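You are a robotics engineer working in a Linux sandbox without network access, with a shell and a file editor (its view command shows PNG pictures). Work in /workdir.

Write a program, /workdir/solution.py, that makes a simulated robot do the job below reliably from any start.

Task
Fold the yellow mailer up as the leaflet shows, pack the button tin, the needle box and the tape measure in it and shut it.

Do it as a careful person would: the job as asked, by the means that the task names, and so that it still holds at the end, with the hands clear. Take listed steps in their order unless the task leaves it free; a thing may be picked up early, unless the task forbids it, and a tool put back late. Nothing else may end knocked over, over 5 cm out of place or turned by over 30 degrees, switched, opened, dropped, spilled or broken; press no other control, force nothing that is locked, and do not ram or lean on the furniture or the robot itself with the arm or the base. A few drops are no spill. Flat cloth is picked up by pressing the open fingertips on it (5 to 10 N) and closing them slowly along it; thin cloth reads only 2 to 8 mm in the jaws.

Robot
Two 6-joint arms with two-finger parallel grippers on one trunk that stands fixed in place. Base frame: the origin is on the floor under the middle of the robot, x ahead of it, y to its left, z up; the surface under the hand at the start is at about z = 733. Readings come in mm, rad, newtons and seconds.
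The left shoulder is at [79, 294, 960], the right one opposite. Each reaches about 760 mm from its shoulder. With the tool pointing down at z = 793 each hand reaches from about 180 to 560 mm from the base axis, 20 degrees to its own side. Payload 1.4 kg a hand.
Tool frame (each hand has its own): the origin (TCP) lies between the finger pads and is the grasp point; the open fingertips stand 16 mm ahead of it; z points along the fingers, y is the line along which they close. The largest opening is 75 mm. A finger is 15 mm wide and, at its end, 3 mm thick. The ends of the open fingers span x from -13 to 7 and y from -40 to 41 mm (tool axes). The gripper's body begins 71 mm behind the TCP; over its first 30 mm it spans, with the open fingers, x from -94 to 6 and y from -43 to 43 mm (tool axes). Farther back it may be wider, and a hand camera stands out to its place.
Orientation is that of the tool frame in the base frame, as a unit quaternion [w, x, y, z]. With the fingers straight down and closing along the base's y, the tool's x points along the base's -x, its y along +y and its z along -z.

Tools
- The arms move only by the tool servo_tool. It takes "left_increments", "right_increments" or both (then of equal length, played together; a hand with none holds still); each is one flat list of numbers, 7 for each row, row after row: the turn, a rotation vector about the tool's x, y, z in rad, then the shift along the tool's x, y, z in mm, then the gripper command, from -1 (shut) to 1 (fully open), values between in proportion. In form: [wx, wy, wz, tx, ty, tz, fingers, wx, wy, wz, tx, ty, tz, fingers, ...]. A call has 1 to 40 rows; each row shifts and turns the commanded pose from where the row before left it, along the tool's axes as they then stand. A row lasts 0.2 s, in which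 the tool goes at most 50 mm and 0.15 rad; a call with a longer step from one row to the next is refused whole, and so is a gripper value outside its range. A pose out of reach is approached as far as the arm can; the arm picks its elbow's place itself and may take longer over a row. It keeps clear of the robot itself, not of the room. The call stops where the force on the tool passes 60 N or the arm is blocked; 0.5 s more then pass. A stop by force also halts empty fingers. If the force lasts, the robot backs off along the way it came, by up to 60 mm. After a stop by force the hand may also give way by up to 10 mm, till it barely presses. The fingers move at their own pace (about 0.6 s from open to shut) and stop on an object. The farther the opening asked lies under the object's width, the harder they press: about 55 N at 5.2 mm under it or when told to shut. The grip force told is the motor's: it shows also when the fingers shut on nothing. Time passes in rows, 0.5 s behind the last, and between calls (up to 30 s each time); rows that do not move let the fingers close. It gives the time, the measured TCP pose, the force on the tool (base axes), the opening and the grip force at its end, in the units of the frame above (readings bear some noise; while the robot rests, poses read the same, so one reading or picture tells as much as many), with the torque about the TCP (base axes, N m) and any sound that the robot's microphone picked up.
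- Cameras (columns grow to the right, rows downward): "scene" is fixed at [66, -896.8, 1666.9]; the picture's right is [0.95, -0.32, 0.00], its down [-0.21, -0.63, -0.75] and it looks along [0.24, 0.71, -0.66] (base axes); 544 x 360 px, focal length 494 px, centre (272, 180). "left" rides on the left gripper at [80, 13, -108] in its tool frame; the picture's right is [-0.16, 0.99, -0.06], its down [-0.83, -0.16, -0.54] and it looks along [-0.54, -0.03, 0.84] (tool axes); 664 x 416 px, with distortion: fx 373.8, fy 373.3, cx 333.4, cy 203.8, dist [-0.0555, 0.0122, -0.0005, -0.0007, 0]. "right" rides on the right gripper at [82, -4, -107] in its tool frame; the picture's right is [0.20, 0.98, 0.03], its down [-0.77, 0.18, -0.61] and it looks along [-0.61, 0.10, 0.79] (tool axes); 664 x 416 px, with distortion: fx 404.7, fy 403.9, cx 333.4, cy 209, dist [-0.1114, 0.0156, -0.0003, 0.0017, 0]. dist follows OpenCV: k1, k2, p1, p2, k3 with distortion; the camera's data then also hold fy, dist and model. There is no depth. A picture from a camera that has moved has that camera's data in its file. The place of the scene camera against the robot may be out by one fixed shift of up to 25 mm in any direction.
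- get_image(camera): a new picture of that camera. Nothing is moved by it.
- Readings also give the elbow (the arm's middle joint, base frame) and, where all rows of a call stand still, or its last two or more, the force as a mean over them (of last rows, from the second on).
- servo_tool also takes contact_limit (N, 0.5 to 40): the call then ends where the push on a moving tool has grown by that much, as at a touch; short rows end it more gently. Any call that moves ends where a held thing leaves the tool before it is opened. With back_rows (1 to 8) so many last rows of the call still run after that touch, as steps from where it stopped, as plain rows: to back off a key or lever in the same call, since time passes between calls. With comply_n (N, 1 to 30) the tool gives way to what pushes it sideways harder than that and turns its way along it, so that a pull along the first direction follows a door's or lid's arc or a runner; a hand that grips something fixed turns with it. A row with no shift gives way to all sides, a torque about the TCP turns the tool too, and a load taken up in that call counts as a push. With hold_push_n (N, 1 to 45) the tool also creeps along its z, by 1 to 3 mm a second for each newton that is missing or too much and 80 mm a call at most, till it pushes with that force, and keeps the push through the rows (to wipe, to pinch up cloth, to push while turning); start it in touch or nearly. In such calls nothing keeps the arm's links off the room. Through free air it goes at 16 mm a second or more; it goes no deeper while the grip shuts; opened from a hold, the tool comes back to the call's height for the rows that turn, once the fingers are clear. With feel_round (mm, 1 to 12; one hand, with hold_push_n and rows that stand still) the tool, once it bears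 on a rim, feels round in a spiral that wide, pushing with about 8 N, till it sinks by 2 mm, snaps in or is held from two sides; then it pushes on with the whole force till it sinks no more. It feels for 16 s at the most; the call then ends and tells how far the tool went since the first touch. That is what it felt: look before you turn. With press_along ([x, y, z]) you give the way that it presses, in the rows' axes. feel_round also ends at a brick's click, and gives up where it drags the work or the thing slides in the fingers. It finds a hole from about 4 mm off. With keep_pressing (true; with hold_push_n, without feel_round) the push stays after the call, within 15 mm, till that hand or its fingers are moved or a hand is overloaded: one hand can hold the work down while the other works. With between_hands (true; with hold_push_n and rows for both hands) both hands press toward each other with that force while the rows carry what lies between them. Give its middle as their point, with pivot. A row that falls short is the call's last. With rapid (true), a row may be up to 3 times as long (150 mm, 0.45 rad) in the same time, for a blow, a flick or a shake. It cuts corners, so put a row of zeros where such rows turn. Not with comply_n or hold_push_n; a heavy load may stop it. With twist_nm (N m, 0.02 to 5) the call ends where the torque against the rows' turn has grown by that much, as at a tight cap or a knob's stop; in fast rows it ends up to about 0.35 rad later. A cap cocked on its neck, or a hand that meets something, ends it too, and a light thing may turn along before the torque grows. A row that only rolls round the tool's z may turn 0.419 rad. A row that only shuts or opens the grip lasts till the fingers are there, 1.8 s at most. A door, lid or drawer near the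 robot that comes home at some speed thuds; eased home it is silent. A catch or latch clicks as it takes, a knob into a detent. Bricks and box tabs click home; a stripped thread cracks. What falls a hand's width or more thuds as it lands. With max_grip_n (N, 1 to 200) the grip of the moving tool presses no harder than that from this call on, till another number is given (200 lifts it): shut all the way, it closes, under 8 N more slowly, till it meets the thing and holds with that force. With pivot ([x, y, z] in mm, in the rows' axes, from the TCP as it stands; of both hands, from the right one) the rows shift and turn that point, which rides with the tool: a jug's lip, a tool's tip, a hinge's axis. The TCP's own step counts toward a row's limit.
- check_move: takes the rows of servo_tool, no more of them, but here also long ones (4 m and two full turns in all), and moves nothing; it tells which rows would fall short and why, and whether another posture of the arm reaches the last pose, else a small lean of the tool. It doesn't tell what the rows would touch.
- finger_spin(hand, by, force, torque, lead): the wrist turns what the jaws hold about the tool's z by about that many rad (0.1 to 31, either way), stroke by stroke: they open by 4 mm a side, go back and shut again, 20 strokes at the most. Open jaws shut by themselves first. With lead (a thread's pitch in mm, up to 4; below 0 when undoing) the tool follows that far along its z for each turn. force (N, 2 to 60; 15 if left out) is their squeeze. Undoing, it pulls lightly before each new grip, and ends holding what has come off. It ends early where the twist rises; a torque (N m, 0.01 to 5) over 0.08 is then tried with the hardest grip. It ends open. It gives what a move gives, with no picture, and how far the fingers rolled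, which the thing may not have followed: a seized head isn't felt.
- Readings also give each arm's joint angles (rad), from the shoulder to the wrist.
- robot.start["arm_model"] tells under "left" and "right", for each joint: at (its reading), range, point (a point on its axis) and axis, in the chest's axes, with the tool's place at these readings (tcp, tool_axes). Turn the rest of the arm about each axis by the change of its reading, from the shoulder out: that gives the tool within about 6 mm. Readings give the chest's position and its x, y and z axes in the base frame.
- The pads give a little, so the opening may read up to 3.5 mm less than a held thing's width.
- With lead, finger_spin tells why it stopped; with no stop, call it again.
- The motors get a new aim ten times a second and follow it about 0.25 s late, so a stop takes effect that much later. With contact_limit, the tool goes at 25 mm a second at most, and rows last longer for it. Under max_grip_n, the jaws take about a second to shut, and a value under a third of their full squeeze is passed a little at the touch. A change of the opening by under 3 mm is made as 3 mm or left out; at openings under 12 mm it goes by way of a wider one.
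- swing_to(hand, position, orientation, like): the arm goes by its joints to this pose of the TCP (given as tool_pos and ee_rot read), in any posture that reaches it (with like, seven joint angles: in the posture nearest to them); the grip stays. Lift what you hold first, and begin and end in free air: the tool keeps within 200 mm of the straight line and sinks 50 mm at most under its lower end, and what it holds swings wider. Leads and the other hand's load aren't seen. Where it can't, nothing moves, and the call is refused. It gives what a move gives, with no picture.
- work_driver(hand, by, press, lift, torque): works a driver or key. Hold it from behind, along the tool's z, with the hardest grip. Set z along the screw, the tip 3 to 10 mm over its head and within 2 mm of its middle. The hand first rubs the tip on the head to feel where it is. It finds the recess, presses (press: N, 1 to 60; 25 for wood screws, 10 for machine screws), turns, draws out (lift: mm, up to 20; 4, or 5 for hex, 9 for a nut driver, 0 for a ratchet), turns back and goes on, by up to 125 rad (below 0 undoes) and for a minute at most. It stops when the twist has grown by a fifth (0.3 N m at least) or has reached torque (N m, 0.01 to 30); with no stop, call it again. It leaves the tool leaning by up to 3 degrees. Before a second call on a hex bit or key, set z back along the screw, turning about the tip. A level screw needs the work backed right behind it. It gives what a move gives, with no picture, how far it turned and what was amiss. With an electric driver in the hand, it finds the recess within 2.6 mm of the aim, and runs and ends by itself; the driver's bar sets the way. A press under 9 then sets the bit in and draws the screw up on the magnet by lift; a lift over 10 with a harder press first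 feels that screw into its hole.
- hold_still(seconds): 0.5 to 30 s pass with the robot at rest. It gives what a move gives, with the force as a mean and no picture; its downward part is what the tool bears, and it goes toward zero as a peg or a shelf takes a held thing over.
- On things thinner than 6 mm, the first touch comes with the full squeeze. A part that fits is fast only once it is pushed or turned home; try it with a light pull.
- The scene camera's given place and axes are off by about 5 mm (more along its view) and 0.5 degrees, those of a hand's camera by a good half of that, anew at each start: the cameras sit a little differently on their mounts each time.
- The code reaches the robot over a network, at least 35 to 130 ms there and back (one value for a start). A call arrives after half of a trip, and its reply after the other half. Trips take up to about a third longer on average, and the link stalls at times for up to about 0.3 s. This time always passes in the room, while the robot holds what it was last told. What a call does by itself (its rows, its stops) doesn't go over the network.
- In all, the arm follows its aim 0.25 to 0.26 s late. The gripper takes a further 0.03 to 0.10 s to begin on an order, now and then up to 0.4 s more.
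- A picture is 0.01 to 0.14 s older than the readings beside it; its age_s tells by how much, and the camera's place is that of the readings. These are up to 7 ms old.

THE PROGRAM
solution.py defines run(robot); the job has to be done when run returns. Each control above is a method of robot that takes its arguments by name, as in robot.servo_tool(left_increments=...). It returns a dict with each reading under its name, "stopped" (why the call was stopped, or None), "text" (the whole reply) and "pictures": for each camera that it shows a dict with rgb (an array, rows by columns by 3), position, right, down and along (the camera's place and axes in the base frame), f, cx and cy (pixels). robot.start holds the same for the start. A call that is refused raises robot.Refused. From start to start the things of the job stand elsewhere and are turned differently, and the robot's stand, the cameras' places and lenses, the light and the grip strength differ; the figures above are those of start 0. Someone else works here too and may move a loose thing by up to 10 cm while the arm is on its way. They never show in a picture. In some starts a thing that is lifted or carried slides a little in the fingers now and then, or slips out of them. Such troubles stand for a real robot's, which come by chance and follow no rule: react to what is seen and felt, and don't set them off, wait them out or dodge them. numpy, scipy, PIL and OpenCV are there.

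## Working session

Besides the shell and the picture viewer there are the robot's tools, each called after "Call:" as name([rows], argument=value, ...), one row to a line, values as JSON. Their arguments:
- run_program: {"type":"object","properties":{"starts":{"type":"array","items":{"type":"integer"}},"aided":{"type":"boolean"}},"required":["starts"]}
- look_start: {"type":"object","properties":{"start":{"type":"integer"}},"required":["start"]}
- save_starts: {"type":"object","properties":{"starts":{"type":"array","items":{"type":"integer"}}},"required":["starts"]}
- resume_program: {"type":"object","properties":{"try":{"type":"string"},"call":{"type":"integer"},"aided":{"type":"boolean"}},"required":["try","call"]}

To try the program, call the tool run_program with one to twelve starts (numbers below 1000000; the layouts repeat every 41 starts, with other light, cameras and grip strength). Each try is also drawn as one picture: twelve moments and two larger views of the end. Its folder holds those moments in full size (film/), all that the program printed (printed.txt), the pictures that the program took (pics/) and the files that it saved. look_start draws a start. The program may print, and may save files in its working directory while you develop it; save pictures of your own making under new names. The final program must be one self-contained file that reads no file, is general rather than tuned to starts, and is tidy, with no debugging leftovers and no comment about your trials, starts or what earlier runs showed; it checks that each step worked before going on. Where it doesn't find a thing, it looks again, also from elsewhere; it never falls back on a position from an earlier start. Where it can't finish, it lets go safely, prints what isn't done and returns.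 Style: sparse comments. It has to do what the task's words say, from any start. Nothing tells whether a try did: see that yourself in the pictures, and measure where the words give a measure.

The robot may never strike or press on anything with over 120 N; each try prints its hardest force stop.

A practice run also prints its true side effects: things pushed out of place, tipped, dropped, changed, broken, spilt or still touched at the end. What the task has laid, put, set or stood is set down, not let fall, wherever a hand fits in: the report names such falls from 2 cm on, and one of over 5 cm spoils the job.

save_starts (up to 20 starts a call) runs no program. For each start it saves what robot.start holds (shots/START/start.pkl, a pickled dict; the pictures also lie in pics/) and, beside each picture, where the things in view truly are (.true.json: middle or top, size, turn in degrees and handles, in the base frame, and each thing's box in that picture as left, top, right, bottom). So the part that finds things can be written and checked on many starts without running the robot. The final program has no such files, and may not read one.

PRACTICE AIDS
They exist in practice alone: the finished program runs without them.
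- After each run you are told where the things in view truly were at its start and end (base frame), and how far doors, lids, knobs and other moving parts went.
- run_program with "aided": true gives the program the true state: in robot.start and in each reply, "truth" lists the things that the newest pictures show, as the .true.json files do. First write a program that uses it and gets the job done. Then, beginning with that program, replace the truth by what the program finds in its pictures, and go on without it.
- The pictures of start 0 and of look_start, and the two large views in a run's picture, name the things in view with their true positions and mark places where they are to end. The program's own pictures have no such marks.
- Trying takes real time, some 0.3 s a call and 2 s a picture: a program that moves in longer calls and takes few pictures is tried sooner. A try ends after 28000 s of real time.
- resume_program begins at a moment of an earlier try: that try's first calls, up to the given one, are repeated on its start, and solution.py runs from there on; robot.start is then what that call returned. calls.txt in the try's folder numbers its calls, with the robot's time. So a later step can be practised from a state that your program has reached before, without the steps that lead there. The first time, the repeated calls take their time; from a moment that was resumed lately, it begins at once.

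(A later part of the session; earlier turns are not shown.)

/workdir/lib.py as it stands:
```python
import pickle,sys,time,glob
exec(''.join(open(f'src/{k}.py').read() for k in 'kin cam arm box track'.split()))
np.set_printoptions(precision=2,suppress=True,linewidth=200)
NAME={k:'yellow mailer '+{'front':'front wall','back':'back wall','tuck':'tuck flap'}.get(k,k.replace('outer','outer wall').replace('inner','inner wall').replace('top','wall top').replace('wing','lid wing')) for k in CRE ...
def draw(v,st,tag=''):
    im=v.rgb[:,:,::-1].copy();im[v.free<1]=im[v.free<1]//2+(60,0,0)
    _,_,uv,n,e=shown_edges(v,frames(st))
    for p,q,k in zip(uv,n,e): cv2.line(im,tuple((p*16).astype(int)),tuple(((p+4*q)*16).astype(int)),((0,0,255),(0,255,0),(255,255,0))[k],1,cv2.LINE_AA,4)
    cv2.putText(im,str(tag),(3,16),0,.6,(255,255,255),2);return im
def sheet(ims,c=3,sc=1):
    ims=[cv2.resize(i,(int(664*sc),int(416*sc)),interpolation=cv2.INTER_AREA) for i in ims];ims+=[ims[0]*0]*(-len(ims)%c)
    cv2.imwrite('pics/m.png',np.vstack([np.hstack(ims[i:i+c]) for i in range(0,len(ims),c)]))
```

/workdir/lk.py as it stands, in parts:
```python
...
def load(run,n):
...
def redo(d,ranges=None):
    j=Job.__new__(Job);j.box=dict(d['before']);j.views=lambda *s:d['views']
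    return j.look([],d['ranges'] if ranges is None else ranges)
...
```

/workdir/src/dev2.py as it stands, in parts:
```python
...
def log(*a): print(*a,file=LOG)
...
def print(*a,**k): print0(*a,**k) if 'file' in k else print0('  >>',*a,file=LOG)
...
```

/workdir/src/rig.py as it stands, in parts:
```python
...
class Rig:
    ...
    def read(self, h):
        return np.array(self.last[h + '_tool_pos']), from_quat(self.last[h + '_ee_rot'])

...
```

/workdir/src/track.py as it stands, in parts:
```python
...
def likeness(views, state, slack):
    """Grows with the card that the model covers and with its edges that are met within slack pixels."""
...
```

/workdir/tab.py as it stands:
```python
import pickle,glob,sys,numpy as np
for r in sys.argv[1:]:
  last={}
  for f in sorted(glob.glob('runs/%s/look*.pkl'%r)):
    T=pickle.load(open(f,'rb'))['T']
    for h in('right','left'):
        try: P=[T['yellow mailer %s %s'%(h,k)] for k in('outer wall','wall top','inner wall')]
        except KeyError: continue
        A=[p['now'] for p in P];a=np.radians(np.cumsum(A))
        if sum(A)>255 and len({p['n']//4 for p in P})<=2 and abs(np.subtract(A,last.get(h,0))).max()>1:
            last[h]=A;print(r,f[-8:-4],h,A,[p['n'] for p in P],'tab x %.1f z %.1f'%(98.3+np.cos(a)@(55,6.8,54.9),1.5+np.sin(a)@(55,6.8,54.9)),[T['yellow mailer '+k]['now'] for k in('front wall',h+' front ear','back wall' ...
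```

```bash
cd /workdir && python3 tab.py 114_start27 114_start13 114_start18 114_start4 111_start4 109_start2 113_start4 112_start4; python3 - <<'E'
import pickle,glob
for r,ns in (('114_start27',(509,517,529)),('114_start13',(423,435,491,503)),('114_start18',(543,555)),('114_start19',(429,441))):
    for n in ns:
        T=pickle.load(open(f'/workdir/runs/{r}/look{n:04d}.pkl','rb'))['T']
        print(r,n,{k[14:]:(v['now'],v['centre']) for k,v in T.items() if v['n']>=n-1 and 'now' in v and ('wall' in k) and ('left' in k or 'right' in k)})
E
python3 lk.py 114_start27 509 517; cp pics/m.png pics/m1.png; python3 lk.py 114_start13 423 491 503 511
```

```text
114_start13 0522 right [89.5, 93.7, 85.5] [522, 522, 522] tab x 90.7 z 1.2 [88.0, 89.5, 90.6, 89.5]
114_start13 0527 right [89.8, 93.3, 87.2] [527, 527, 527] tab x 92.0 z 1.2 [88.0, 89.5, 90.3, 89.5]
114_start13 0587 left [89.5, 93.4, 85.8] [587, 587, 587] tab x 90.7 z 1.3 [89.4, 89.5, 90.0, 88.7]
114_start18 0501 right [89.5, 93.7, 85.6] [501, 501, 501] tab x 90.8 z 1.2 [88.0, 89.5, 90.3, 89.5]
114_start18 0543 right [89.6, 93.8, 86.7] [543, 543, 543] tab x 92.0 z 1.2 [89.3, 89.5, 89.9, 89.5]
114_start18 0566 right [89.5, 92.3, 86.9] [566, 566, 566] tab x 90.7 z 1.4 [89.3, 89.5, 89.9, 89.5]
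114_start18 0566 left [89.5, 84.8, 94.4] [566, 566, 566] tab x 90.8 z 2.3 [89.3, 89.5, 89.9, 88.6]
114_start4 0492 right [89.5, 93.4, 85.8] [492, 492, 492] tab x 90.7 z 1.3 [88.0, 89.5, 90.9, 89.5]
114_start4 0497 right [89.6, 93.4, 87.2] [497, 497, 497] tab x 92.1 z 1.2 [88.0, 89.5, 90.6, 89.5]
114_start4 0580 right [89.5, 93.2, 86.1] [580, 580, 580] tab x 90.8 z 1.3 [89.3, 89.5, 90.0, 89.5]
114_start4 0580 left [89.5, 93.7, 85.6] [580, 580, 580] tab x 90.8 z 1.2 [89.3, 89.5, 90.0, 88.3]
109_start2 0529 right [89.5, 93.3, 86.0] [529, 529, 529] tab x 90.8 z 1.3 [88.0, 89.5, 90.2, 89.5]
109_start2 0545 right [89.8, 93.2, 87.3] [545, 545, 545] tab x 92.0 z 1.2 [89.8, 89.5, 89.9, 89.5]
109_start2 0648 left [89.5, 82.2, 97.0] [648, 648, 648] tab x 90.8 z 2.6 [89.8, 89.5, 89.8, 91.0]
113_start4 0513 right [89.5, 93.7, 85.6] [509, 513, 509] tab x 90.8 z 1.2 [88.0, 89.5, 91.4, 89.5]
112_start4 0652 right [89.6, 69.8, 106.3] [652, 652, 652] tab x 88.2 z 4.1 [85.7, 89.5, 91.6, 89.7]
114_start27 509 {'right wall top': (69.6, [423.0, -88.0, 792.0]), 'left inner wall': (0.0, [404.0, 194.0, 737.0]), 'left wall top': (0.1, [406.0, 164.0, 737.0]), 'left outer wall': (0.8, [408.0, 133.0, 736.0])}
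114_start27 517 {'right wall top': (69.9, [423.0, -88.0, 792.0]), 'left inner wall': (0.0, [404.0, 194.0, 737.0]), 'left wall top': (0.1, [406.0, 164.0, 737.0]), 'left outer wall': (0.8, [408.0, 133.0, 736.0])}
114_start27 529 {'right wall top': (69.9, [423.0, -88.0, 792.0]), 'left inner wall': (0.0, [405.0, 194.0, 737.0]), 'left wall top': (0.1, [407.0, 164.0, 737.0]), 'left outer wall': (0.7, [409.0, 133.0, 736.0])}
114_start13 423 {'left wall top': (-0.0, [401.0, 151.0, 739.0]), 'left inner wall': (-0.0, [402.0, 181.0, 740.0]), 'left outer wall': (0.7, [401.0, 120.0, 739.0]), 'right wall top': (69.6, [399.0, -101.0, 795.0])}
114_start13 435 {'left wall top': (-0.0, [401.0, 151.0, 739.0]), 'left inner wall': (-0.0, [402.0, 181.0, 740.0]), 'left outer wall': (0.7, [401.0, 120.0, 739.0]), 'right wall top': (69.8, [399.0, -101.0, 795.0])}
114_start13 491 {'left wall top': (-0.0, [400.0, 149.0, 739.0]), 'left inner wall': (-0.0, [400.0, 179.0, 740.0]), 'left outer wall': (0.7, [400.0, 118.0, 739.0]), 'right wall top': (78.4, [400.0, -103.0, 794.0])}
114_start13 503 {'left wall top': (-0.0, [400.0, 149.0, 739.0]), 'left inner wall': (-0.0, [400.0, 179.0, 740.0]), 'left outer wall': (0.7, [400.0, 118.0, 739.0]), 'right wall top': (92.8, [400.0, -103.0, 794.0])}
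114_start18 543 {'right inner wall': (86.7, [405.0, -91.0, 758.0]), 'right wall top': (93.8, [405.0, -94.0, 785.0]), 'right outer wall': (89.6, [405.0, -97.0, 758.0]), 'left outer wall': (89.6, [413.0, 100.0, 758.0]), 'left wall top': (80.7, [413.0, 96.0, 786.0])}
114_start18 555 {'right inner wall': (86.9, [401.0, -80.0, 758.0]), 'right wall top': (93.7, [401.0, -83.0, 785.0]), 'right outer wall': (89.6, [401.0, -86.0, 758.0]), 'left outer wall': (89.5, [405.0, 111.0, 760.0]), 'left wall top': (84.8, [405.0, 107.0, 788.0])}
114_start19 429 {'right wall top': (15.1, [404.0, -85.0, 791.0]), 'right inner wall': (39.0, [402.0, -62.0, 810.0]), 'left outer wall': (1.0, [387.0, 138.0, 733.0]), 'left wall top': (0.0, [384.0, 169.0, 733.0]), 'left inner wall': (-0.0, [382.0, 199.0, 734.0])}
114_start19 441 {'right wall top': (58.5, [404.0, -88.0, 789.0]), 'right inner wall': (49.6, [402.0, -59.0, 785.0]), 'left outer wall': (1.0, [387.0, 138.0, 733.0]), 'left wall top': (0.0, [385.0, 169.0, 733.0]), 'left inner wall': (-0.0, [382.0, 199.0, 734.0])}
509 408 0.86 before x=406(412) Ro=53(0) Rt=41(70) Ri=6(2) RbE=90(88) RfE=86(90) | after Ro=89(0) Rt=88(70) Ri=75(2) RbE=90(88) RfE=84(90) LbE=91(88)
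517 405 0.91 before Ro=90(0) Rt=90(70) Ri=90(2) RbE=90(88) | after Ro=89(0) Rt=90(70) Ri=90(2) RbE=90(88) LbE=91(88)
423 356 0.77 before x=396(401) Ro=53(0) Rt=41(70) RbE=92(89) LbE=92(90) | after y=3(-1) Ro=79(0) Rt=87(70) Ri=86(2) RbE=92(89) LbE=92(90)
491 352 0.74 before Ro=54(0) Rt=69(78) Ri=49(65) LbE=92(88) | after y=0(-3) Ro=79(0) Rt=87(78) Ri=86(65) LbE=92(88)
503 363 0.78 before y=0(-3) Ro=90(0) Rt=90(93) Ri=90(65) LbE=92(88) | after y=-1(-3) Ro=79(0) Rt=87(93) Ri=87(65) LbE=93(88)
511 356 0.77 before Ro=90(0) Rt=90(94) Ri=90(65) LbE=92(88) | after y=-1(-3) Ro=79(0) Rt=87(94) Ri=87(65) LbE=92(88)
```

View /workdir/pics/m.png

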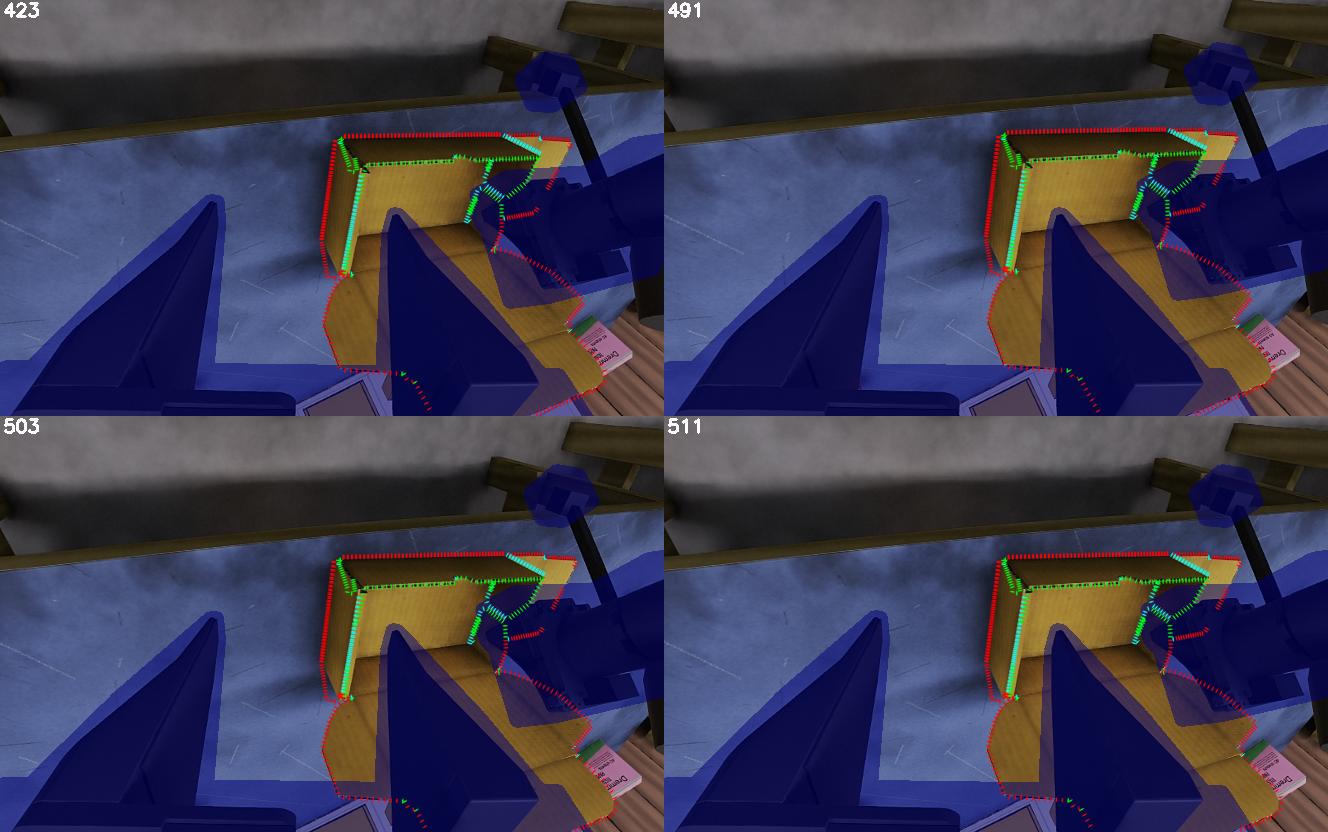

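```bash
cd /workdir
cat > bk.py <<'E'
import sys;sys.argv=['x'];exec(open('lk.py').read().split("if __name__")[0])
for r in sorted(glob.glob('runs/11[14]_start*')):
    out=[]
    for l in open(r+'/log.txt'):
        if ' fold_side ' in l and 'Ro=' in l and 'CK' not in l:
            n=int(l.split()[0]);d=load(r[5:]+'',n) if sorted(glob.glob(r+'*'))[0]==r else None
            if d is None: break
            f=redo(d,{**d['ranges'],'back':(80,95)});T=d['T']['yellow mailer back wall']
            g=redo(d)
            out.append('%d true %.1f%s est %.1f lid %.1f | free %.1f lid %.1f'%(n,T['now'],'' if T['n']>=n-1 else '?',f.state['back'],f.state['lid'],g.state['back'],g.state['lid']))
            if len(out)==2: break
    print(r,*out,sep='   ',flush=True)
E
python3 bk.py; sed -n '/^CK 14/,$p' runs/114_start14/log.txt | cut -c1-200
```

```text
runs/111_start12   448 true 89.3 est 89.1 lid -0.7 | free 89.2 lid -0.7   458 true 89.4 est 89.4 lid -0.0 | free 89.4 lid -0.0
runs/111_start2   496 true 91.7 est 91.2 lid -0.4 | free 91.1 lid -0.3   506 true 91.8 est 91.2 lid 0.0 | free 91.1 lid 0.1
runs/111_start22   418 true 89.5 est 89.4 lid -0.3 | free 89.4 lid -0.3   428 true 89.8 est 89.6 lid -0.1 | free 89.7 lid -0.1
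runs/111_start27
runs/111_start30   391 true 90.5 est 90.6 lid -0.1 | free 90.6 lid -0.2   401 true 90.8 est 91.1 lid 0.0 | free 90.9 lid 0.1
runs/111_start35   406 true 90.3 est 91.7 lid 0.0 | free 92.0 lid 0.0   416 true 90.4 est 91.2 lid 0.1 | free 91.1 lid 0.1
runs/111_start4   424 true 91.5 est 91.3 lid -0.3 | free 91.3 lid -0.1   434 true 91.5 est 91.4 lid -0.0 | free 91.2 lid 0.2
runs/111_start5   440 true 89.9 est 90.1 lid -0.3 | free 90.1 lid -0.3   450 true 90.5 est 90.1 lid -0.0 | free 90.1 lid -0.0
runs/114_start12   463 true 89.0 est 88.6 lid -0.5 | free 88.7 lid -0.6   473 true 89.1 est 88.9 lid -0.0 | free 89.0 lid -0.1
runs/114_start13   368 true 90.6 est 90.0 lid 0.2 | free 90.0 lid 0.2   378 true 90.5 est 90.3 lid -0.1 | free 90.3 lid -0.1
runs/114_start14   398 true 90.0 est 89.8 lid -0.3 | free 89.8 lid -0.3   408 true 89.8 est 89.6 lid -0.1 | free 89.7 lid -0.1
runs/114_start16   434 true 91.5 est 92.9 lid 0.0 | free 92.2 lid 0.0   444 true 91.6 est 91.8 lid 0.0 | free 91.5 lid 0.0
runs/114_start18   427 true 90.0 est 89.8 lid -0.5 | free 89.8 lid -0.5   437 true 90.4 est 90.4 lid -0.1 | free 90.4 lid -0.1
runs/114_start19   419 true 92.0 est 91.9 lid -0.2 | free 91.5 lid -0.1   429 true 92.0 est 90.5 lid -0.2 | free 90.4 lid -0.2
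runs/114_start22   420 true 89.6 est 89.5 lid -0.4 | free 89.5 lid -0.4   430 true 89.5 est 89.6 lid -0.2 | free 89.6 lid -0.2
runs/114_start27   455 true 90.3 est 89.9 lid -0.6 | free 89.9 lid -0.6   465 true 90.8 est 90.5 lid -0.1 | free 90.4 lid 0.0
runs/114_start4   430 true 90.4 est 90.1 lid -0.3 | free 90.1 lid -0.3   440 true 90.6 est 90.8 lid -0.0 | free 90.7 lid -0.0
runs/114_start7   446 true 90.7 est 90.1 lid -0.4 | free 90.1 lid -0.3   456 true 90.8 est 90.3 lid 0.0 | free 90.3 lid 0.1
CK 14 pack tape measure call 667
 675 1052s look_round 1591 0.79: lid=~-1 RW=0~0 LbE=90 box(409,-5,-87) err(1,0,0)
 692 1099s fold_wing 484 0.86: RW=89~89 box(407,-3,-87) err(0,3,0) l e(-1,-2,-6) P(0,0,-7) g2
 696 1104s fold_wing: box(407,-3,-87) err(0,3,0)
CK 15 fold_wing 1 call 696
 704 1110s look_round 1737 0.78: lid=-0~-1 LW=0~-1 box(408,-5,-87) err(1,0,0)
 721 1156s fold_wing 478 0.88: LW=87~87 box(408,-8,-87) err(0,-2,0) r e(0,0,-3) P(0,0,-7) g2
 725 1161s fold_wing: box(408,-8,-87) err(0,-2,0)
CK 16 fold_wing -1 call 725
 733 1167s look_round 1801 0.76: lid=-1~-2 tuck=1~-2 box(408,-5,-87) err(1,0,0)
 762 1214s look_round 1830 0.76: lid=~-2 tuck=58~87 box(402,-6,-87) err(1,1,0)
 764 1219s crease_tuck: box(402,-6,-87) err(1,1,0)
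CK 17 crease_tuck 1 call 764
 772 1224s look_round 1887 0.74: lid=~-2 tuck=58~131 box(402,-6,-87) err(1,1,0)
 824 1283s tuck_in FAILED: lid=27~72 tuck=69~97 LW=113 box(402,-6,-87) err(27,-72,41) r e(6,-1,-7) P(0,0,-3) g66
  >> trouble: the mailer is not as expected
 843 1307s look_round 1648 0.86: lid=31~31 tuck=69~69 LW=81 box(370,66,-125) err(-2,-2,0)
  >> trouble: the left hand cannot reach [412. 149. 867.]
 861 1338s look_round 1585 0.80: lid=31~32 tuck=69~68 box(370,66,-125) err(-1,-2,0)
  >> trouble: the left hand cannot reach [407. 165. 884.]
FAILED
 874 1355s end: box(370,66,-125) err(-1,-2,0)
real 1934s
```

```bash
cd /workdir && cat src/walls.py
```

```text
class Walls(Setup):
    """Folds the tray. A crease springs back by about a third, so each is bent well past where it is to stand."""

    def hold(self, s, x, y, axes, gap=0, push=(0, 0, -20)):
        self.lift(s)
        self.go({s: [self.pose(s, (x, y, z), axes, gap) for z in (93, 11)]})
        self.go({s: [self.pose(s, (x, y, 4), axes, gap, push=force) for force in ((0, 0, 0), push * UP, push)]}, 30)

    def crease_back_ear(self, s):
        ear, upright, most = HAND[s] + ' back ear', (-90, 180, 7), 148

        def rim(x, z, push=(0, 0, 0)):
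            return self.pose(s, (x, 81, z), upright, 60, (1, 0, 0), push)

        def prying(a, force):
            (c, n), lift = cs(a), min(a / 25, 1)
            return rim(95 + 54 * c, 1 + 54 * n, (-force * c - lift * n, 0, lift * c - force * n))

        def face(a, force=0.0):
            (c, n), over = cs(a), np.clip((a - 70) / 50, 0, 1)
            return self.pose(s, (95 + 36 * c + 1.5 * n, 81, 1.5 + 36 * n - 1.5 * c), (-90, 180, 7 + 15 * over),
                             45 - 10 * over, (1, 0, 0), (-force * n, 0, force * c))

        self.find_mailer({ear: (0, 120)})
        self.hold(-s, 28, 81, (0, 170, 33))
        for force in (6, 8, 4.5, 7, 9):
            self.go({s: rim(159, 70)})
            self.look([s], {ear: (0, 120)})
            if self.box[ear] < 25:
                self.go({s: rim(154, 8)})
                self.go({s: [rim(153, 0, (0, 0, -2)), rim(149, 0, (-2, 0, -4)), rim(149, 0, (-force, 0, -4))]}, 25)
                self.go({s: [prying(a, force) for a in np.linspace(0, 30, 5)]}, 50, rest=1)
                self.go({s: [rim(130, 28, (-2, 0, 0)), face(70, 2.2)]}, 50)
            else:
                self.go({s: [rim(159, 28), face(70)]}, 60)
            self.go({s: [face(a, 2.2) for a in np.linspace(90, most, 4)]}, 50)
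            self.rig.wait(6)
            self.go({s: [face(110), face(80), face(80).moved(50 * UP), rim(159, 90)]}, 70)
            self.look([s], {ear: (0, 120)})
            if self.box[ear] > 85:
                return self.park(-s)
            if self.box[ear] > 50:
                most = min(170, most + (95 - self.box[ear]) / 0.7)
        raise Trouble('the %s does not stand up' % ear)

    def take_ear(self, s, r=19, out=None):
        """Pinches a back ear, as a handle for the back wall."""
        def pinch():
            (c, n), t = cs(self.box['back']), out or 24 + self.box['back'] / 9
            return self.pose(s, (95, 59 + r * c - t * n, 1.5 + r * n + t * c), (-90, 90, 3), 30)

        self.go({s: pinch().moved(self.way(s, 0, -self.box['back'] / 3, 60))})
        self.go({s: pinch()})
        if not 0.8 < self.grip(s) < 7:
            raise Trouble('the back ear is not in the fingers')
        return self.aim(s)

    def raise_back(self, s):
        self.find_mailer({'back': (0, 90)})
        self.hold(-s, 15, 8, (0, 175, 33))
        for _ in range(6):
            start = self.box['back']
            if start > 36:
                return self.park(-s)
            pinch = self.take_ear(s)
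            self.go({s: [self.swung(pinch, (0, 59, 1.5), rx(a), rx(start + a) @ vec(0, -0.8, 0.5) * min(a / 5, 4))
                         for a in np.linspace(0, 50, 8)]}, 60)
            self.rig.wait(5)
            self.go({s: [self.swung(pinch, (0, 59, 1.5), rx(a)) for a in (35, 17)]}, 60)
            self.let_go(s)
            self.park(s)
            self.look([s], {'back': (0, 90)})
        raise Trouble('the back wall does not stand up')

    def advance(self):
        """Carries the mailer ahead by both back ears, to make room for the work on the front wall."""
        goal = self.berth(max(WORK + 30, self.table.front + 110))
        if goal['x'] - self.box['x'] > 8 or abs(self.box['yaw'] + 90) > 12:
            pinches = {s: self.take_ear(s) for s in HAND}
            shift, twist = origin(goal) - origin(self.box), rz(-90 - self.box['yaw'])
            self.go({s: self.swung(pinch, (0, 0, 0), twist).moved(shift) for s, pinch in pinches.items()}, 40, rest=2)
            self.box = goal
            for s in HAND:
                self.let_go(s)
            self.find_mailer({'back': (10, 90)})

    def start_front(self, s):
        """Holds the front wall down and tips the rest up, so that a finger fits under the wall afterwards."""
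        for _ in range(3):
            self.find_mailer({'front': (0, 60), 'back': (10, 90)})
            if self.box['front'] > 11:
                return
            self.advance()
            self.hold(-s, 10, -90, (0, 170, 33))
            pinch = self.take_ear(s)
            self.go({s: [self.swung(pinch, (0, -59, 1.5), rx(a), rx(a) @ vec(0, -0.4, 0.9) * min(a / 8, 2.3))
                         for a in np.linspace(0, 50, 8)]}, 70)
            self.rig.wait(5)
            self.go({s: [self.swung(pinch, (0, -59, 1.5), rx(a)) for a in (35, 20)]}, 60)
            self.lift(-s, 70)
            self.go({s: pinch}, 60)
            self.let_go(s)
        raise Trouble('the front wall stays flat')

    def raise_front(self, s):
        def face(a, r=44):
            c, n = cs(a)
            axes = 0, np.interp(a, (50, 110), (90, 115)), 38
            return self.pose(s, (22, -59 - r * c - 4 * n, 1.5 + r * n - 4 * c), axes), self.way(s, 0, n, c)

        most = 154
        self.find_mailer({'front': (0, 100)})
        for n in range(4):
            start = self.box['front']
            under = max(8, start - 25)
            self.go({s: [face(under, 62)[0].moved(90 * UP), face(under, 62)[0], face(under + 1, 48)[0]]})
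            self.hold(-s, 0, 37, (0, 180, 42), 32, (0, -3, -26))
            self.rig.bear(HAND[s], [face(a) for a in np.linspace(start, most, 8)], 2)
            self.rig.wait(6)
            self.go({s: [face(a)[0] for a in (110, 85, 60)]}, 60)
            self.park(s)
            self.find_mailer({'front': (0, 110), 'back': (10, 90)})
            # A wall that leans out lifts its ears, and the side walls then don't close over them.
            if self.box['front'] > 84 - n:
                return
            if self.box['front'] > 50:
                most = min(163, most + (87 - self.box['front']) / 0.6)
        raise Trouble('the front wall does not stand up')

    def on_front(self, s, z=25, gap=0, force=0):
        return self.pose(s, (49 + 0.3 * (z - 25), -60.5, z), (0, 180, 34), gap, push=(0, 0, -force))

    def clamp_front(self, s, force):
        self.lift(s)
        self.go({s: [self.on_front(s, 100, 44), self.on_front(s, 25, 44)]})
        if not 0.8 < self.grip(s) < 7:
            raise Trouble('the front wall is not in the fingers')
        self.go({s: self.on_front(s, force=force)})

    def centre_tray(self, ranges={}):
        """Finds the tray, and brings it back before the robot by its front wall if it has strayed."""
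        for _ in range(3):
            fit = self.find_mailer(ranges)
            goal = self.berth(max(WORK, self.table.front + 72))
            if self.box['lid'] > 14 or (abs(origin(goal) - origin(self.box)).max() < 13 and abs(self.box['yaw'] + 90) < 5):
                return fit
            s = 1 if self.box['yaw'] + 90 + self.box['y'] / 3 < 0 else -1
            self.clamp_front(s, 0)
            self.box = goal
            self.go({s: self.on_front(s)}, 60, rest=1)
            self.rig.settle(HAND[s], within=3)
            self.let_go(s)
        return self.find_mailer(ranges)

    def sweep_front_ear(self, s):
        def face(a, force=0.0):
            c, n = cs(a)
            return self.pose(s, (95 + 27 * c + 7 * n, -59.5 + 27 * n - 7 * c, 36), (np.clip(a - 185, -150, -95), 0, 0),
                             push=(-force * n, force * c, 0))

        ear, most = HAND[s] + ' front ear', 139
        self.centre_tray({'front': (50, 110), ear: (-35, 120)})
        self.clamp_front(-s, 18)
        for _ in range(4):
            self.look([s], {'front': (70, 100)})
            start = self.box[ear]
            self.go({s: [face(start - 25).moved(60 * UP), face(start - 25)]})
            self.go({s: [face(a, min((a - start) / 20, 2.5)) for a in np.linspace(start, most, 8)]}, 60)
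            self.rig.wait(6)
            self.go({s: [face(110), face(70), face(70).moved(50 * UP)]}, 70)
            self.park(s)
            self.look([s], {ear: (-35, 130)})
            if self.box[ear] > 83:
                return self.let_go(-s)
            if self.box[ear] > 50:
                most = min(165, most + (90 - self.box[ear]) / 0.7)
        raise Trouble('the %s does not stay in' % ear)
```

```bash
cd /workdir && python3 lk.py 114_start14 772; grep -h "tuck=[0-9]*~" runs/11[14]_start*/log.txt runs/109_start*/log.txt | grep -o "lid=[-0-9~]* tuck=[-0-9~]*" | grep -v "tuck=-*[01]~" | tr '\n' ';'
```

```text
772 1887 0.74 before tuck=87(58) Rt=90(92) Ri=90(87) Lt=90(93) Li=90(87) | after tuck=131(58) Rt=94(92) Lt=95(93)
lid=-1~-2 tuck=60~62;lid=~-2 tuck=60~61;lid=58~57 tuck=110~110;lid=91~87 tuck=88~122;lid=91~91 tuck=88~67;lid=~-2 tuck=58~55;lid=~-2 tuck=58~55;lid=55~54 tuck=123~118;lid=89~87 tuck=90~130;lid=89~84 tuck=90~70;lid=83~82 tuck=96~127;lid=83~83 tuck=96~123;lid=82~81 tuck=97~124;lid=82~81 tuck=97~113;lid=83~82 tuck=96~126;lid=83~82 tuck=96~118;lid=83~82 tuck=96~125;lid=83~82 tuck=96~125;lid=83~82 tuck=96~131;lid=83~82 tuck=96~125;lid=83~82 tuck=96~125;lid=83~82 tuck=96~125;lid=83~82 tuck=96~120;lid=83~82 tuck=96~125;lid=82~82 tuck=96~130;lid=82~82 tuck=96~113;lid=83~82 tuck=96~130;lid=83~82 tuck=96~125;lid=82~81 tuck=96~129;lid=82~82 tuck=96~113;lid=82~82 tuck=96~130;lid=82~82 tuck=96~113;lid=82~82 tuck=96~130;lid=82~82 tuck=96~115;lid=82~82 tuck=96~130;lid=82~82 tuck=96~115;lid=~-2 tuck=57~55;lid=~-2 tuck=57~55;lid=55~55 tuck=118~118;lid=91~86 tuck=89~130;lid=91~87 tuck=89~73;lid=~-2 tuck=58~59;lid=~-2 tuck=58~56;lid=56~50 tuck=112~115;lid=91~86 tuck=89~130;lid=91~86 tuck=89~70;lid=~-2 tuck=60~60;lid=~-2 tuck=60~57;lid=57~56 tuck=113~140;lid=92~87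 tuck=88~127;lid=92~90 tuck=88~75;lid=-0~-1 tuck=58~72;lid=-0~-1 tuck=58~54;lid=71~72 tuck=102~105;lid=91~91 tuck=89~85;lid=91~87 tuck=89~68;lid=~-2 tuck=58~59;lid=~-2 tuck=58~59;lid=75~76 tuck=100~106;lid=92~87 tuck=88~130;lid=92~92 tuck=88~75;lid=~-2 tuck=58~87;lid=~-2 tuck=58~131;lid=27~72 tuck=69~97;lid=31~31 tuck=69~69;lid=31~32 tuck=69~68;lid=~-2 tuck=58~59;lid=-1~-2 tuck=58~56;lid=74~75 tuck=100~105;lid=91~87 tuck=88~121;lid=91~91 tuck=88~70;lid=~-2 tuck=58~55;lid=~-2 tuck=58~55;lid=74~72 tuck=101~95;lid=91~87 tuck=88~130;lid=91~89 tuck=88~67;lid=-1~-2 tuck=58~57;lid=~-2 tuck=58~57;lid=74~74 tuck=60~62;lid=43~42 tuck=60~63;lid=76~76 tuck=100~105;lid=91~86 tuck=88~130;lid=91~88 tuck=88~72;lid=-1~-2 tuck=59~56;lid=-1~-2 tuck=59~57;lid=75~73 tuck=101~105;lid=91~87 tuck=88~124;lid=91~91 tuck=88~75;lid=~-3 tuck=58~56;lid=-1~-2 tuck=58~56;lid=55~53 tuck=118~138;lid=91~86 tuck=88~130;lid=91~89 tuck=88~80;lid=~-2 tuck=59~69;lid=~-2 tuck=59~73;lid=56~54 tuck=114~108;lid=91~90 tuck=88~128;lid=91~88 tuck=88~78;lid=~-1 tuck=60~70;lid=~-2 tuck=60~73;lid=56~52 tuck=112~113;lid=89~85 tuck=91~130;lid=89~87 tuck=91~78;lid=81~80 tuck=97~127;lid=81~80 tuck=97~115;lid=82~81 tuck=96~125;lid=82~81 tuck=96~115;lid=82~81 tuck=96~126;lid=82~81 tuck=96~115;lid=82~81 tuck=96~123;lid=82~81 tuck=96~115;lid=82~81 tuck=96~127;lid=82~81 tuck=96~115;lid=81~80 tuck=97~127;lid=81~80 tuck=97~115;lid=82~81 tuck=96~123;lid=82~81 tuck=96~115;lid=81~80 tuck=97~118;lid=81~81 tuck=97~115;lid=82~81 tuck=97~124;lid=82~81 tuck=97~113;lid=88~84 tuck=91~127;lid=88~87 tuck=91~73;lid=83~82 tuck=96~123;lid=83~82 tuck=96~128;lid=81~80 tuck=97~119;lid=81~80 tuck=97~113;lid=83~82 tuck=96~117;lid=83~82 tuck=96~111;lid=~-2 tuck=58~70;lid=~-2 tuck=58~54;lid=54~52 tuck=116~140;lid=91~87 tuck=88~130;lid=91~89 tuck=88~77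;lid=-1~-2 tuck=59~56;lid=-1~-2 tuck=59~56;lid=57~57 tuck=117~128;lid=91~87 tuck=89~130;lid=91~88 tuck=89~75;lid=-1~-3 tuck=60~61;lid=~-3 tuck=60~61;lid=57~57 tuck=113~127;lid=91~87 tuck=88~123;lid=91~86 tuck=88~67;lid=91~86 tuck=89~129;lid=91~88 tuck=89~75;lid=-1~-2 tuck=58~57;lid=-1~-2 tuck=58~58;lid=56~54 tuck=115~107;lid=91~88 tuck=89~130;lid=91~89 tuck=89~73;
```

View /workdir/pics/m.png

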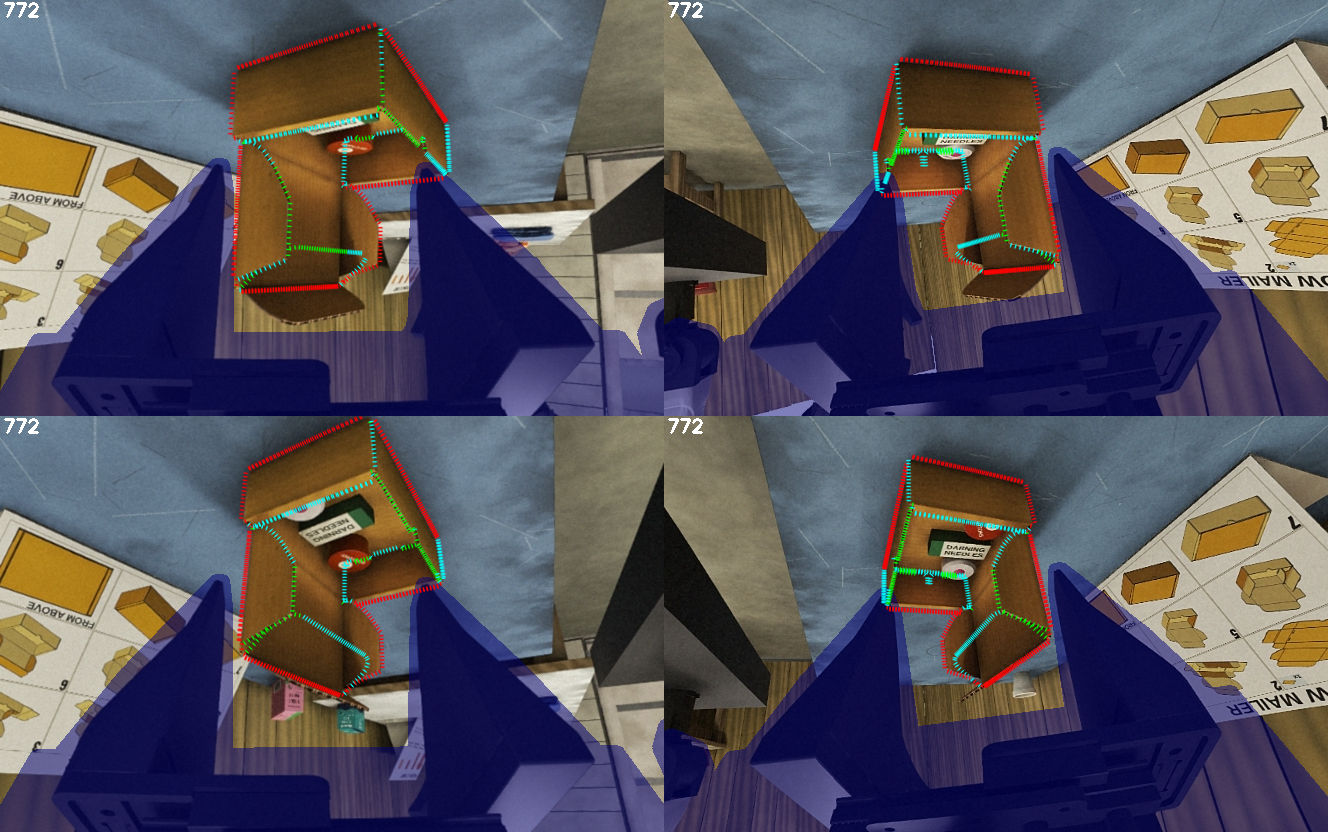

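```bash
cd /workdir && cat src/cam.py; sed -n 1,60p src/sight.py; cat > tk.py <<'E'
import sys;args=sys.argv[1:];sys.argv=['x'];exec(open('lk.py').read().split("if __name__")[0])
d=load(*args);ims=[]
for v in d['views'][:2]:
    ims+=[cv2.cvtColor((v.warm*255).astype('u1'),cv2.COLOR_GRAY2BGR)[200:,150:500],cv2.cvtColor(((v.votes+1)*127).astype('u1'),cv2.COLOR_GRAY2BGR)[200:,150:500],(np.clip(v.rgb[:,:,::-1]*2.,0,255)).astype('u1')[200:,150:500]]
cv2.imwrite('pics/m.png',np.vstack([np.hstack(ims[:3]),np.hstack(ims[3:])]))
for a in range(0,131,10): print(a,[ (round(likeness([v],{**d['after'],'tuck':a},0)-likeness([v],{**d['after'],'tuck':60},0)),round(likeness([v],{**d['after'],'tuck':a},5)-likeness([v],{**d['after'],'tuck':60},5))) for v in d['views']])
E
python3 tk.py 114_start14 772
```

```text
class View:
    """A picture with its lens; p and R (columns right, down, along) are the camera's pose as told."""

    def __init__(self, pic, tint=(0.5, 1.0)):
        self.rgb = np.ascontiguousarray(pic['rgb'], np.uint8)
        self.h, self.w = self.rgb.shape[:2]
        self.f = vec(pic['f'], pic.get('fy', pic['f']))
        self.c = vec(pic['cx'] - 0.5, pic['cy'] - 0.5)
        self.dist = np.array(pic.get('dist', [0] * 5), float)
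        self.p = np.array(pic['position'], float)
        self.R = Rot.from_matrix(np.array([pic['right'], pic['down'], pic['along']]).T).as_matrix()
        self.smooth = cv2.GaussianBlur(self.rgb.astype('f4'), (0, 0), 0.7)
        r, g, b = cv2.split(cv2.GaussianBlur(self.smooth, (0, 0), 0.8))
        self.card = ((b < (tint[0] + 0.2) * g - 8) & (g < 1.25 * tint[1] * r) & (g > 0.5 * tint[1] * r)).astype('f4')
        self.warm = np.maximum(self.card, (b < (0.55 + 0.45 * tint[0] * tint[1]) * r - 4) & (g < 1.3 * tint[1] * r))
        self.free = np.ones((self.h, self.w), 'f4')
        self.hide([])

    def hide(self, solids):
        """Leaves out what these convex solids cover."""
        for corners in solids:
            X = (corners - self.p) @ self.R
            X = X[X[:, 2] > 20]
            if len(X) > 2:
                hull = cv2.convexHull(self.pixels(X)[0].astype('i4'))
                cv2.fillPoly(self.free, [hull], 0)
                cv2.polylines(self.free, [hull], True, 0, 12)
        other = (self.smooth.max(2) > 45) & (self.warm == 0)
        self.votes = cv2.resize((self.card - other) * self.free, None, fx=0.5, fy=0.5)

    def nudged(self, d):
        """The same picture from a camera shifted (mm) and turned (deg) in its own axes."""
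        other = copy.copy(self)
        other.p, other.R = self.p + self.R @ d[:3], self.R @ turn(np.radians(d[3:]))
        return other

    def project(self, X):
        return self.pixels((X - self.p) @ self.R)

    def pixels(self, X):
        """Pixels of points in the camera's axes, and whether they lie in the picture."""
        z = np.maximum(X[..., 2], 1.0)
        x, y = X[..., 0] / z, X[..., 1] / z
        k1, k2, p1, p2, k3 = self.dist
        r2 = np.minimum(x * x + y * y, 2.0)
        k = 1 + r2 * (k1 + r2 * (k2 + r2 * k3))
        uv = np.stack([x * k + 2 * p1 * x * y + p2 * (r2 + 2 * x * x),
                       y * k + p1 * (r2 + 2 * y * y) + 2 * p2 * x * y], -1) * self.f + self.c
        seen = (X[..., 2] > 20) & (r2 < 2) & (uv > 2).all(-1) & (uv < vec(self.w, self.h) - 3).all(-1)
        return uv, seen

    def rays(self, uv):
        K = np.array([[self.f[0], 0, self.c[0]], [0, self.f[1], self.c[1]], [0, 0, 1]])
        stop = (cv2.TERM_CRITERIA_COUNT, 20, 0)
        xy = cv2.undistortPointsIter(np.asarray(uv, float).reshape(-1, 1, 2), K, self.dist, None, None, stop)
        return np.c_[xy[:, 0], np.ones(len(xy))]


GRID = np.stack(np.meshgrid(np.arange(0, 1000, 4.0), np.arange(-700, 700, 4.0), 0.0, indexing='ij'), -1)[:, :, 0]


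def from_above(view, layer, z):
    """A layer of a picture laid out on the grid at height z; zero where it isn't seen."""
    uv, seen = view.project(GRID + z * UP)
    return cv2.remap(layer.astype('f4') * view.free, uv.astype('f4'), None, cv2.INTER_LINEAR) * seen


def footprint(state):
    R, t = frames(state)
    cells = np.zeros(GRID.shape[:2], 'u1')
    for k, (*_, outline) in enumerate(PANELS.values()):
        cv2.fillPoly(cells, [np.round((outline @ R[k].T + t[k] - GRID[0, 0])[:, 1::-1] / 4).astype('i4')], 1)
    return cells


def find_blank(views, box):
    votes = sum(from_above(view, 2 * view.card - 1, box['z']) for view in views).clip(-1, 1)
    votes = cv2.copyMakeBorder(votes, 75, 75, 75, 75, cv2.BORDER_CONSTANT)
    best = []
    for yaw in range(-270, 90, 5):
        stamp = footprint({**box, 'x': 300, 'y': -400, 'yaw': yaw})[:151, :151].astype('f4')
        _, score, _, (j, i) = cv2.minMaxLoc(cv2.matchTemplate(votes, stamp, cv2.TM_CCORR))
        best.append((score / stamp.sum(), {**box, 'x': GRID[i, j, 0], 'y': GRID[i, j, 1], 'yaw': yaw}))
    return max(best, key=lambda b: b[0])


def fingertips(view):
    """Where the ends of the open fingers seem to lie in the tool's axes."""
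    tips = []
    for side in (-39, 39):
        Y, Z = np.meshgrid(side + np.arange(-14, 14, 0.1), np.arange(30, 0, -0.1))
        uv = view.pixels((np.stack([np.full(Y.shape, 6), Y, Z], -1) - view.mount[0]) @ view.mount[1])[0]
        patch = cv2.remap(view.rgb.max(2).astype('f4'), uv.astype('f4'), None, cv2.INTER_LINEAR)
        dark = patch < (np.percentile(patch[-60:], 5) + np.median(patch)) / 2 + 1
        _, labels, stats, _ = cv2.connectedComponentsWithStats(dark.astype('u1'))
        finger = labels == 1 + stats[1:, 4].argmax()
        row = np.argmax(finger.sum(1) >= 15)
        tips.append((6, np.average(Y[row:row + 20], weights=finger[row:row + 20] + 1e-9), Z[row, 0]))
    return tips


class Sight:
    """The hands' cameras. Pictures of the flat blank tell by how much the arms' readings are off."""

    def __init__(self, rig):
        self.rig = rig
        self.tints, self.tips = {h: [] for h in HANDS}, {h: [] for h in HANDS}
        self.fixes, self.places = [], []

    def view(self, h):
        rig = self.rig
        view = View(rig.robot.get_image(camera=h)['pictures'][h], np.median(self.tints[h] or [(0.5, 1.0)], 0))
        p, R = rig.read(h)
        view.hand, view.q, view.mount = h, rig.angles(h), (R.T @ (view.p - p), R.T @ view.R)
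        for k in HANDS:
            solids = rig.arm[k].solids(rig.angles(k), rig.last[k + '_opening'])Traceback (most recent call last):
  File "/workdir/tk.py", line 5, in <module>
    cv2.imwrite('pics/m.png',np.vstack([np.hstack(ims[:3]),np.hstack(ims[3:])]))
                                        ~~~~~~~~~^^^^^^^^^
    return _nx.concatenate(arrs, 1, dtype=dtype, casting=casting)
           ~~~~~~~~~~~~~~~^^^^^^^^^^^^^^^^^^^^^^^^^^^^^^^^^^^^^^^
ValueError: all the input array dimensions except for the concatenation axis must match exactly, but along dimension 0, the array at index 0 has size 216 and the array at index 1 has size 8
```

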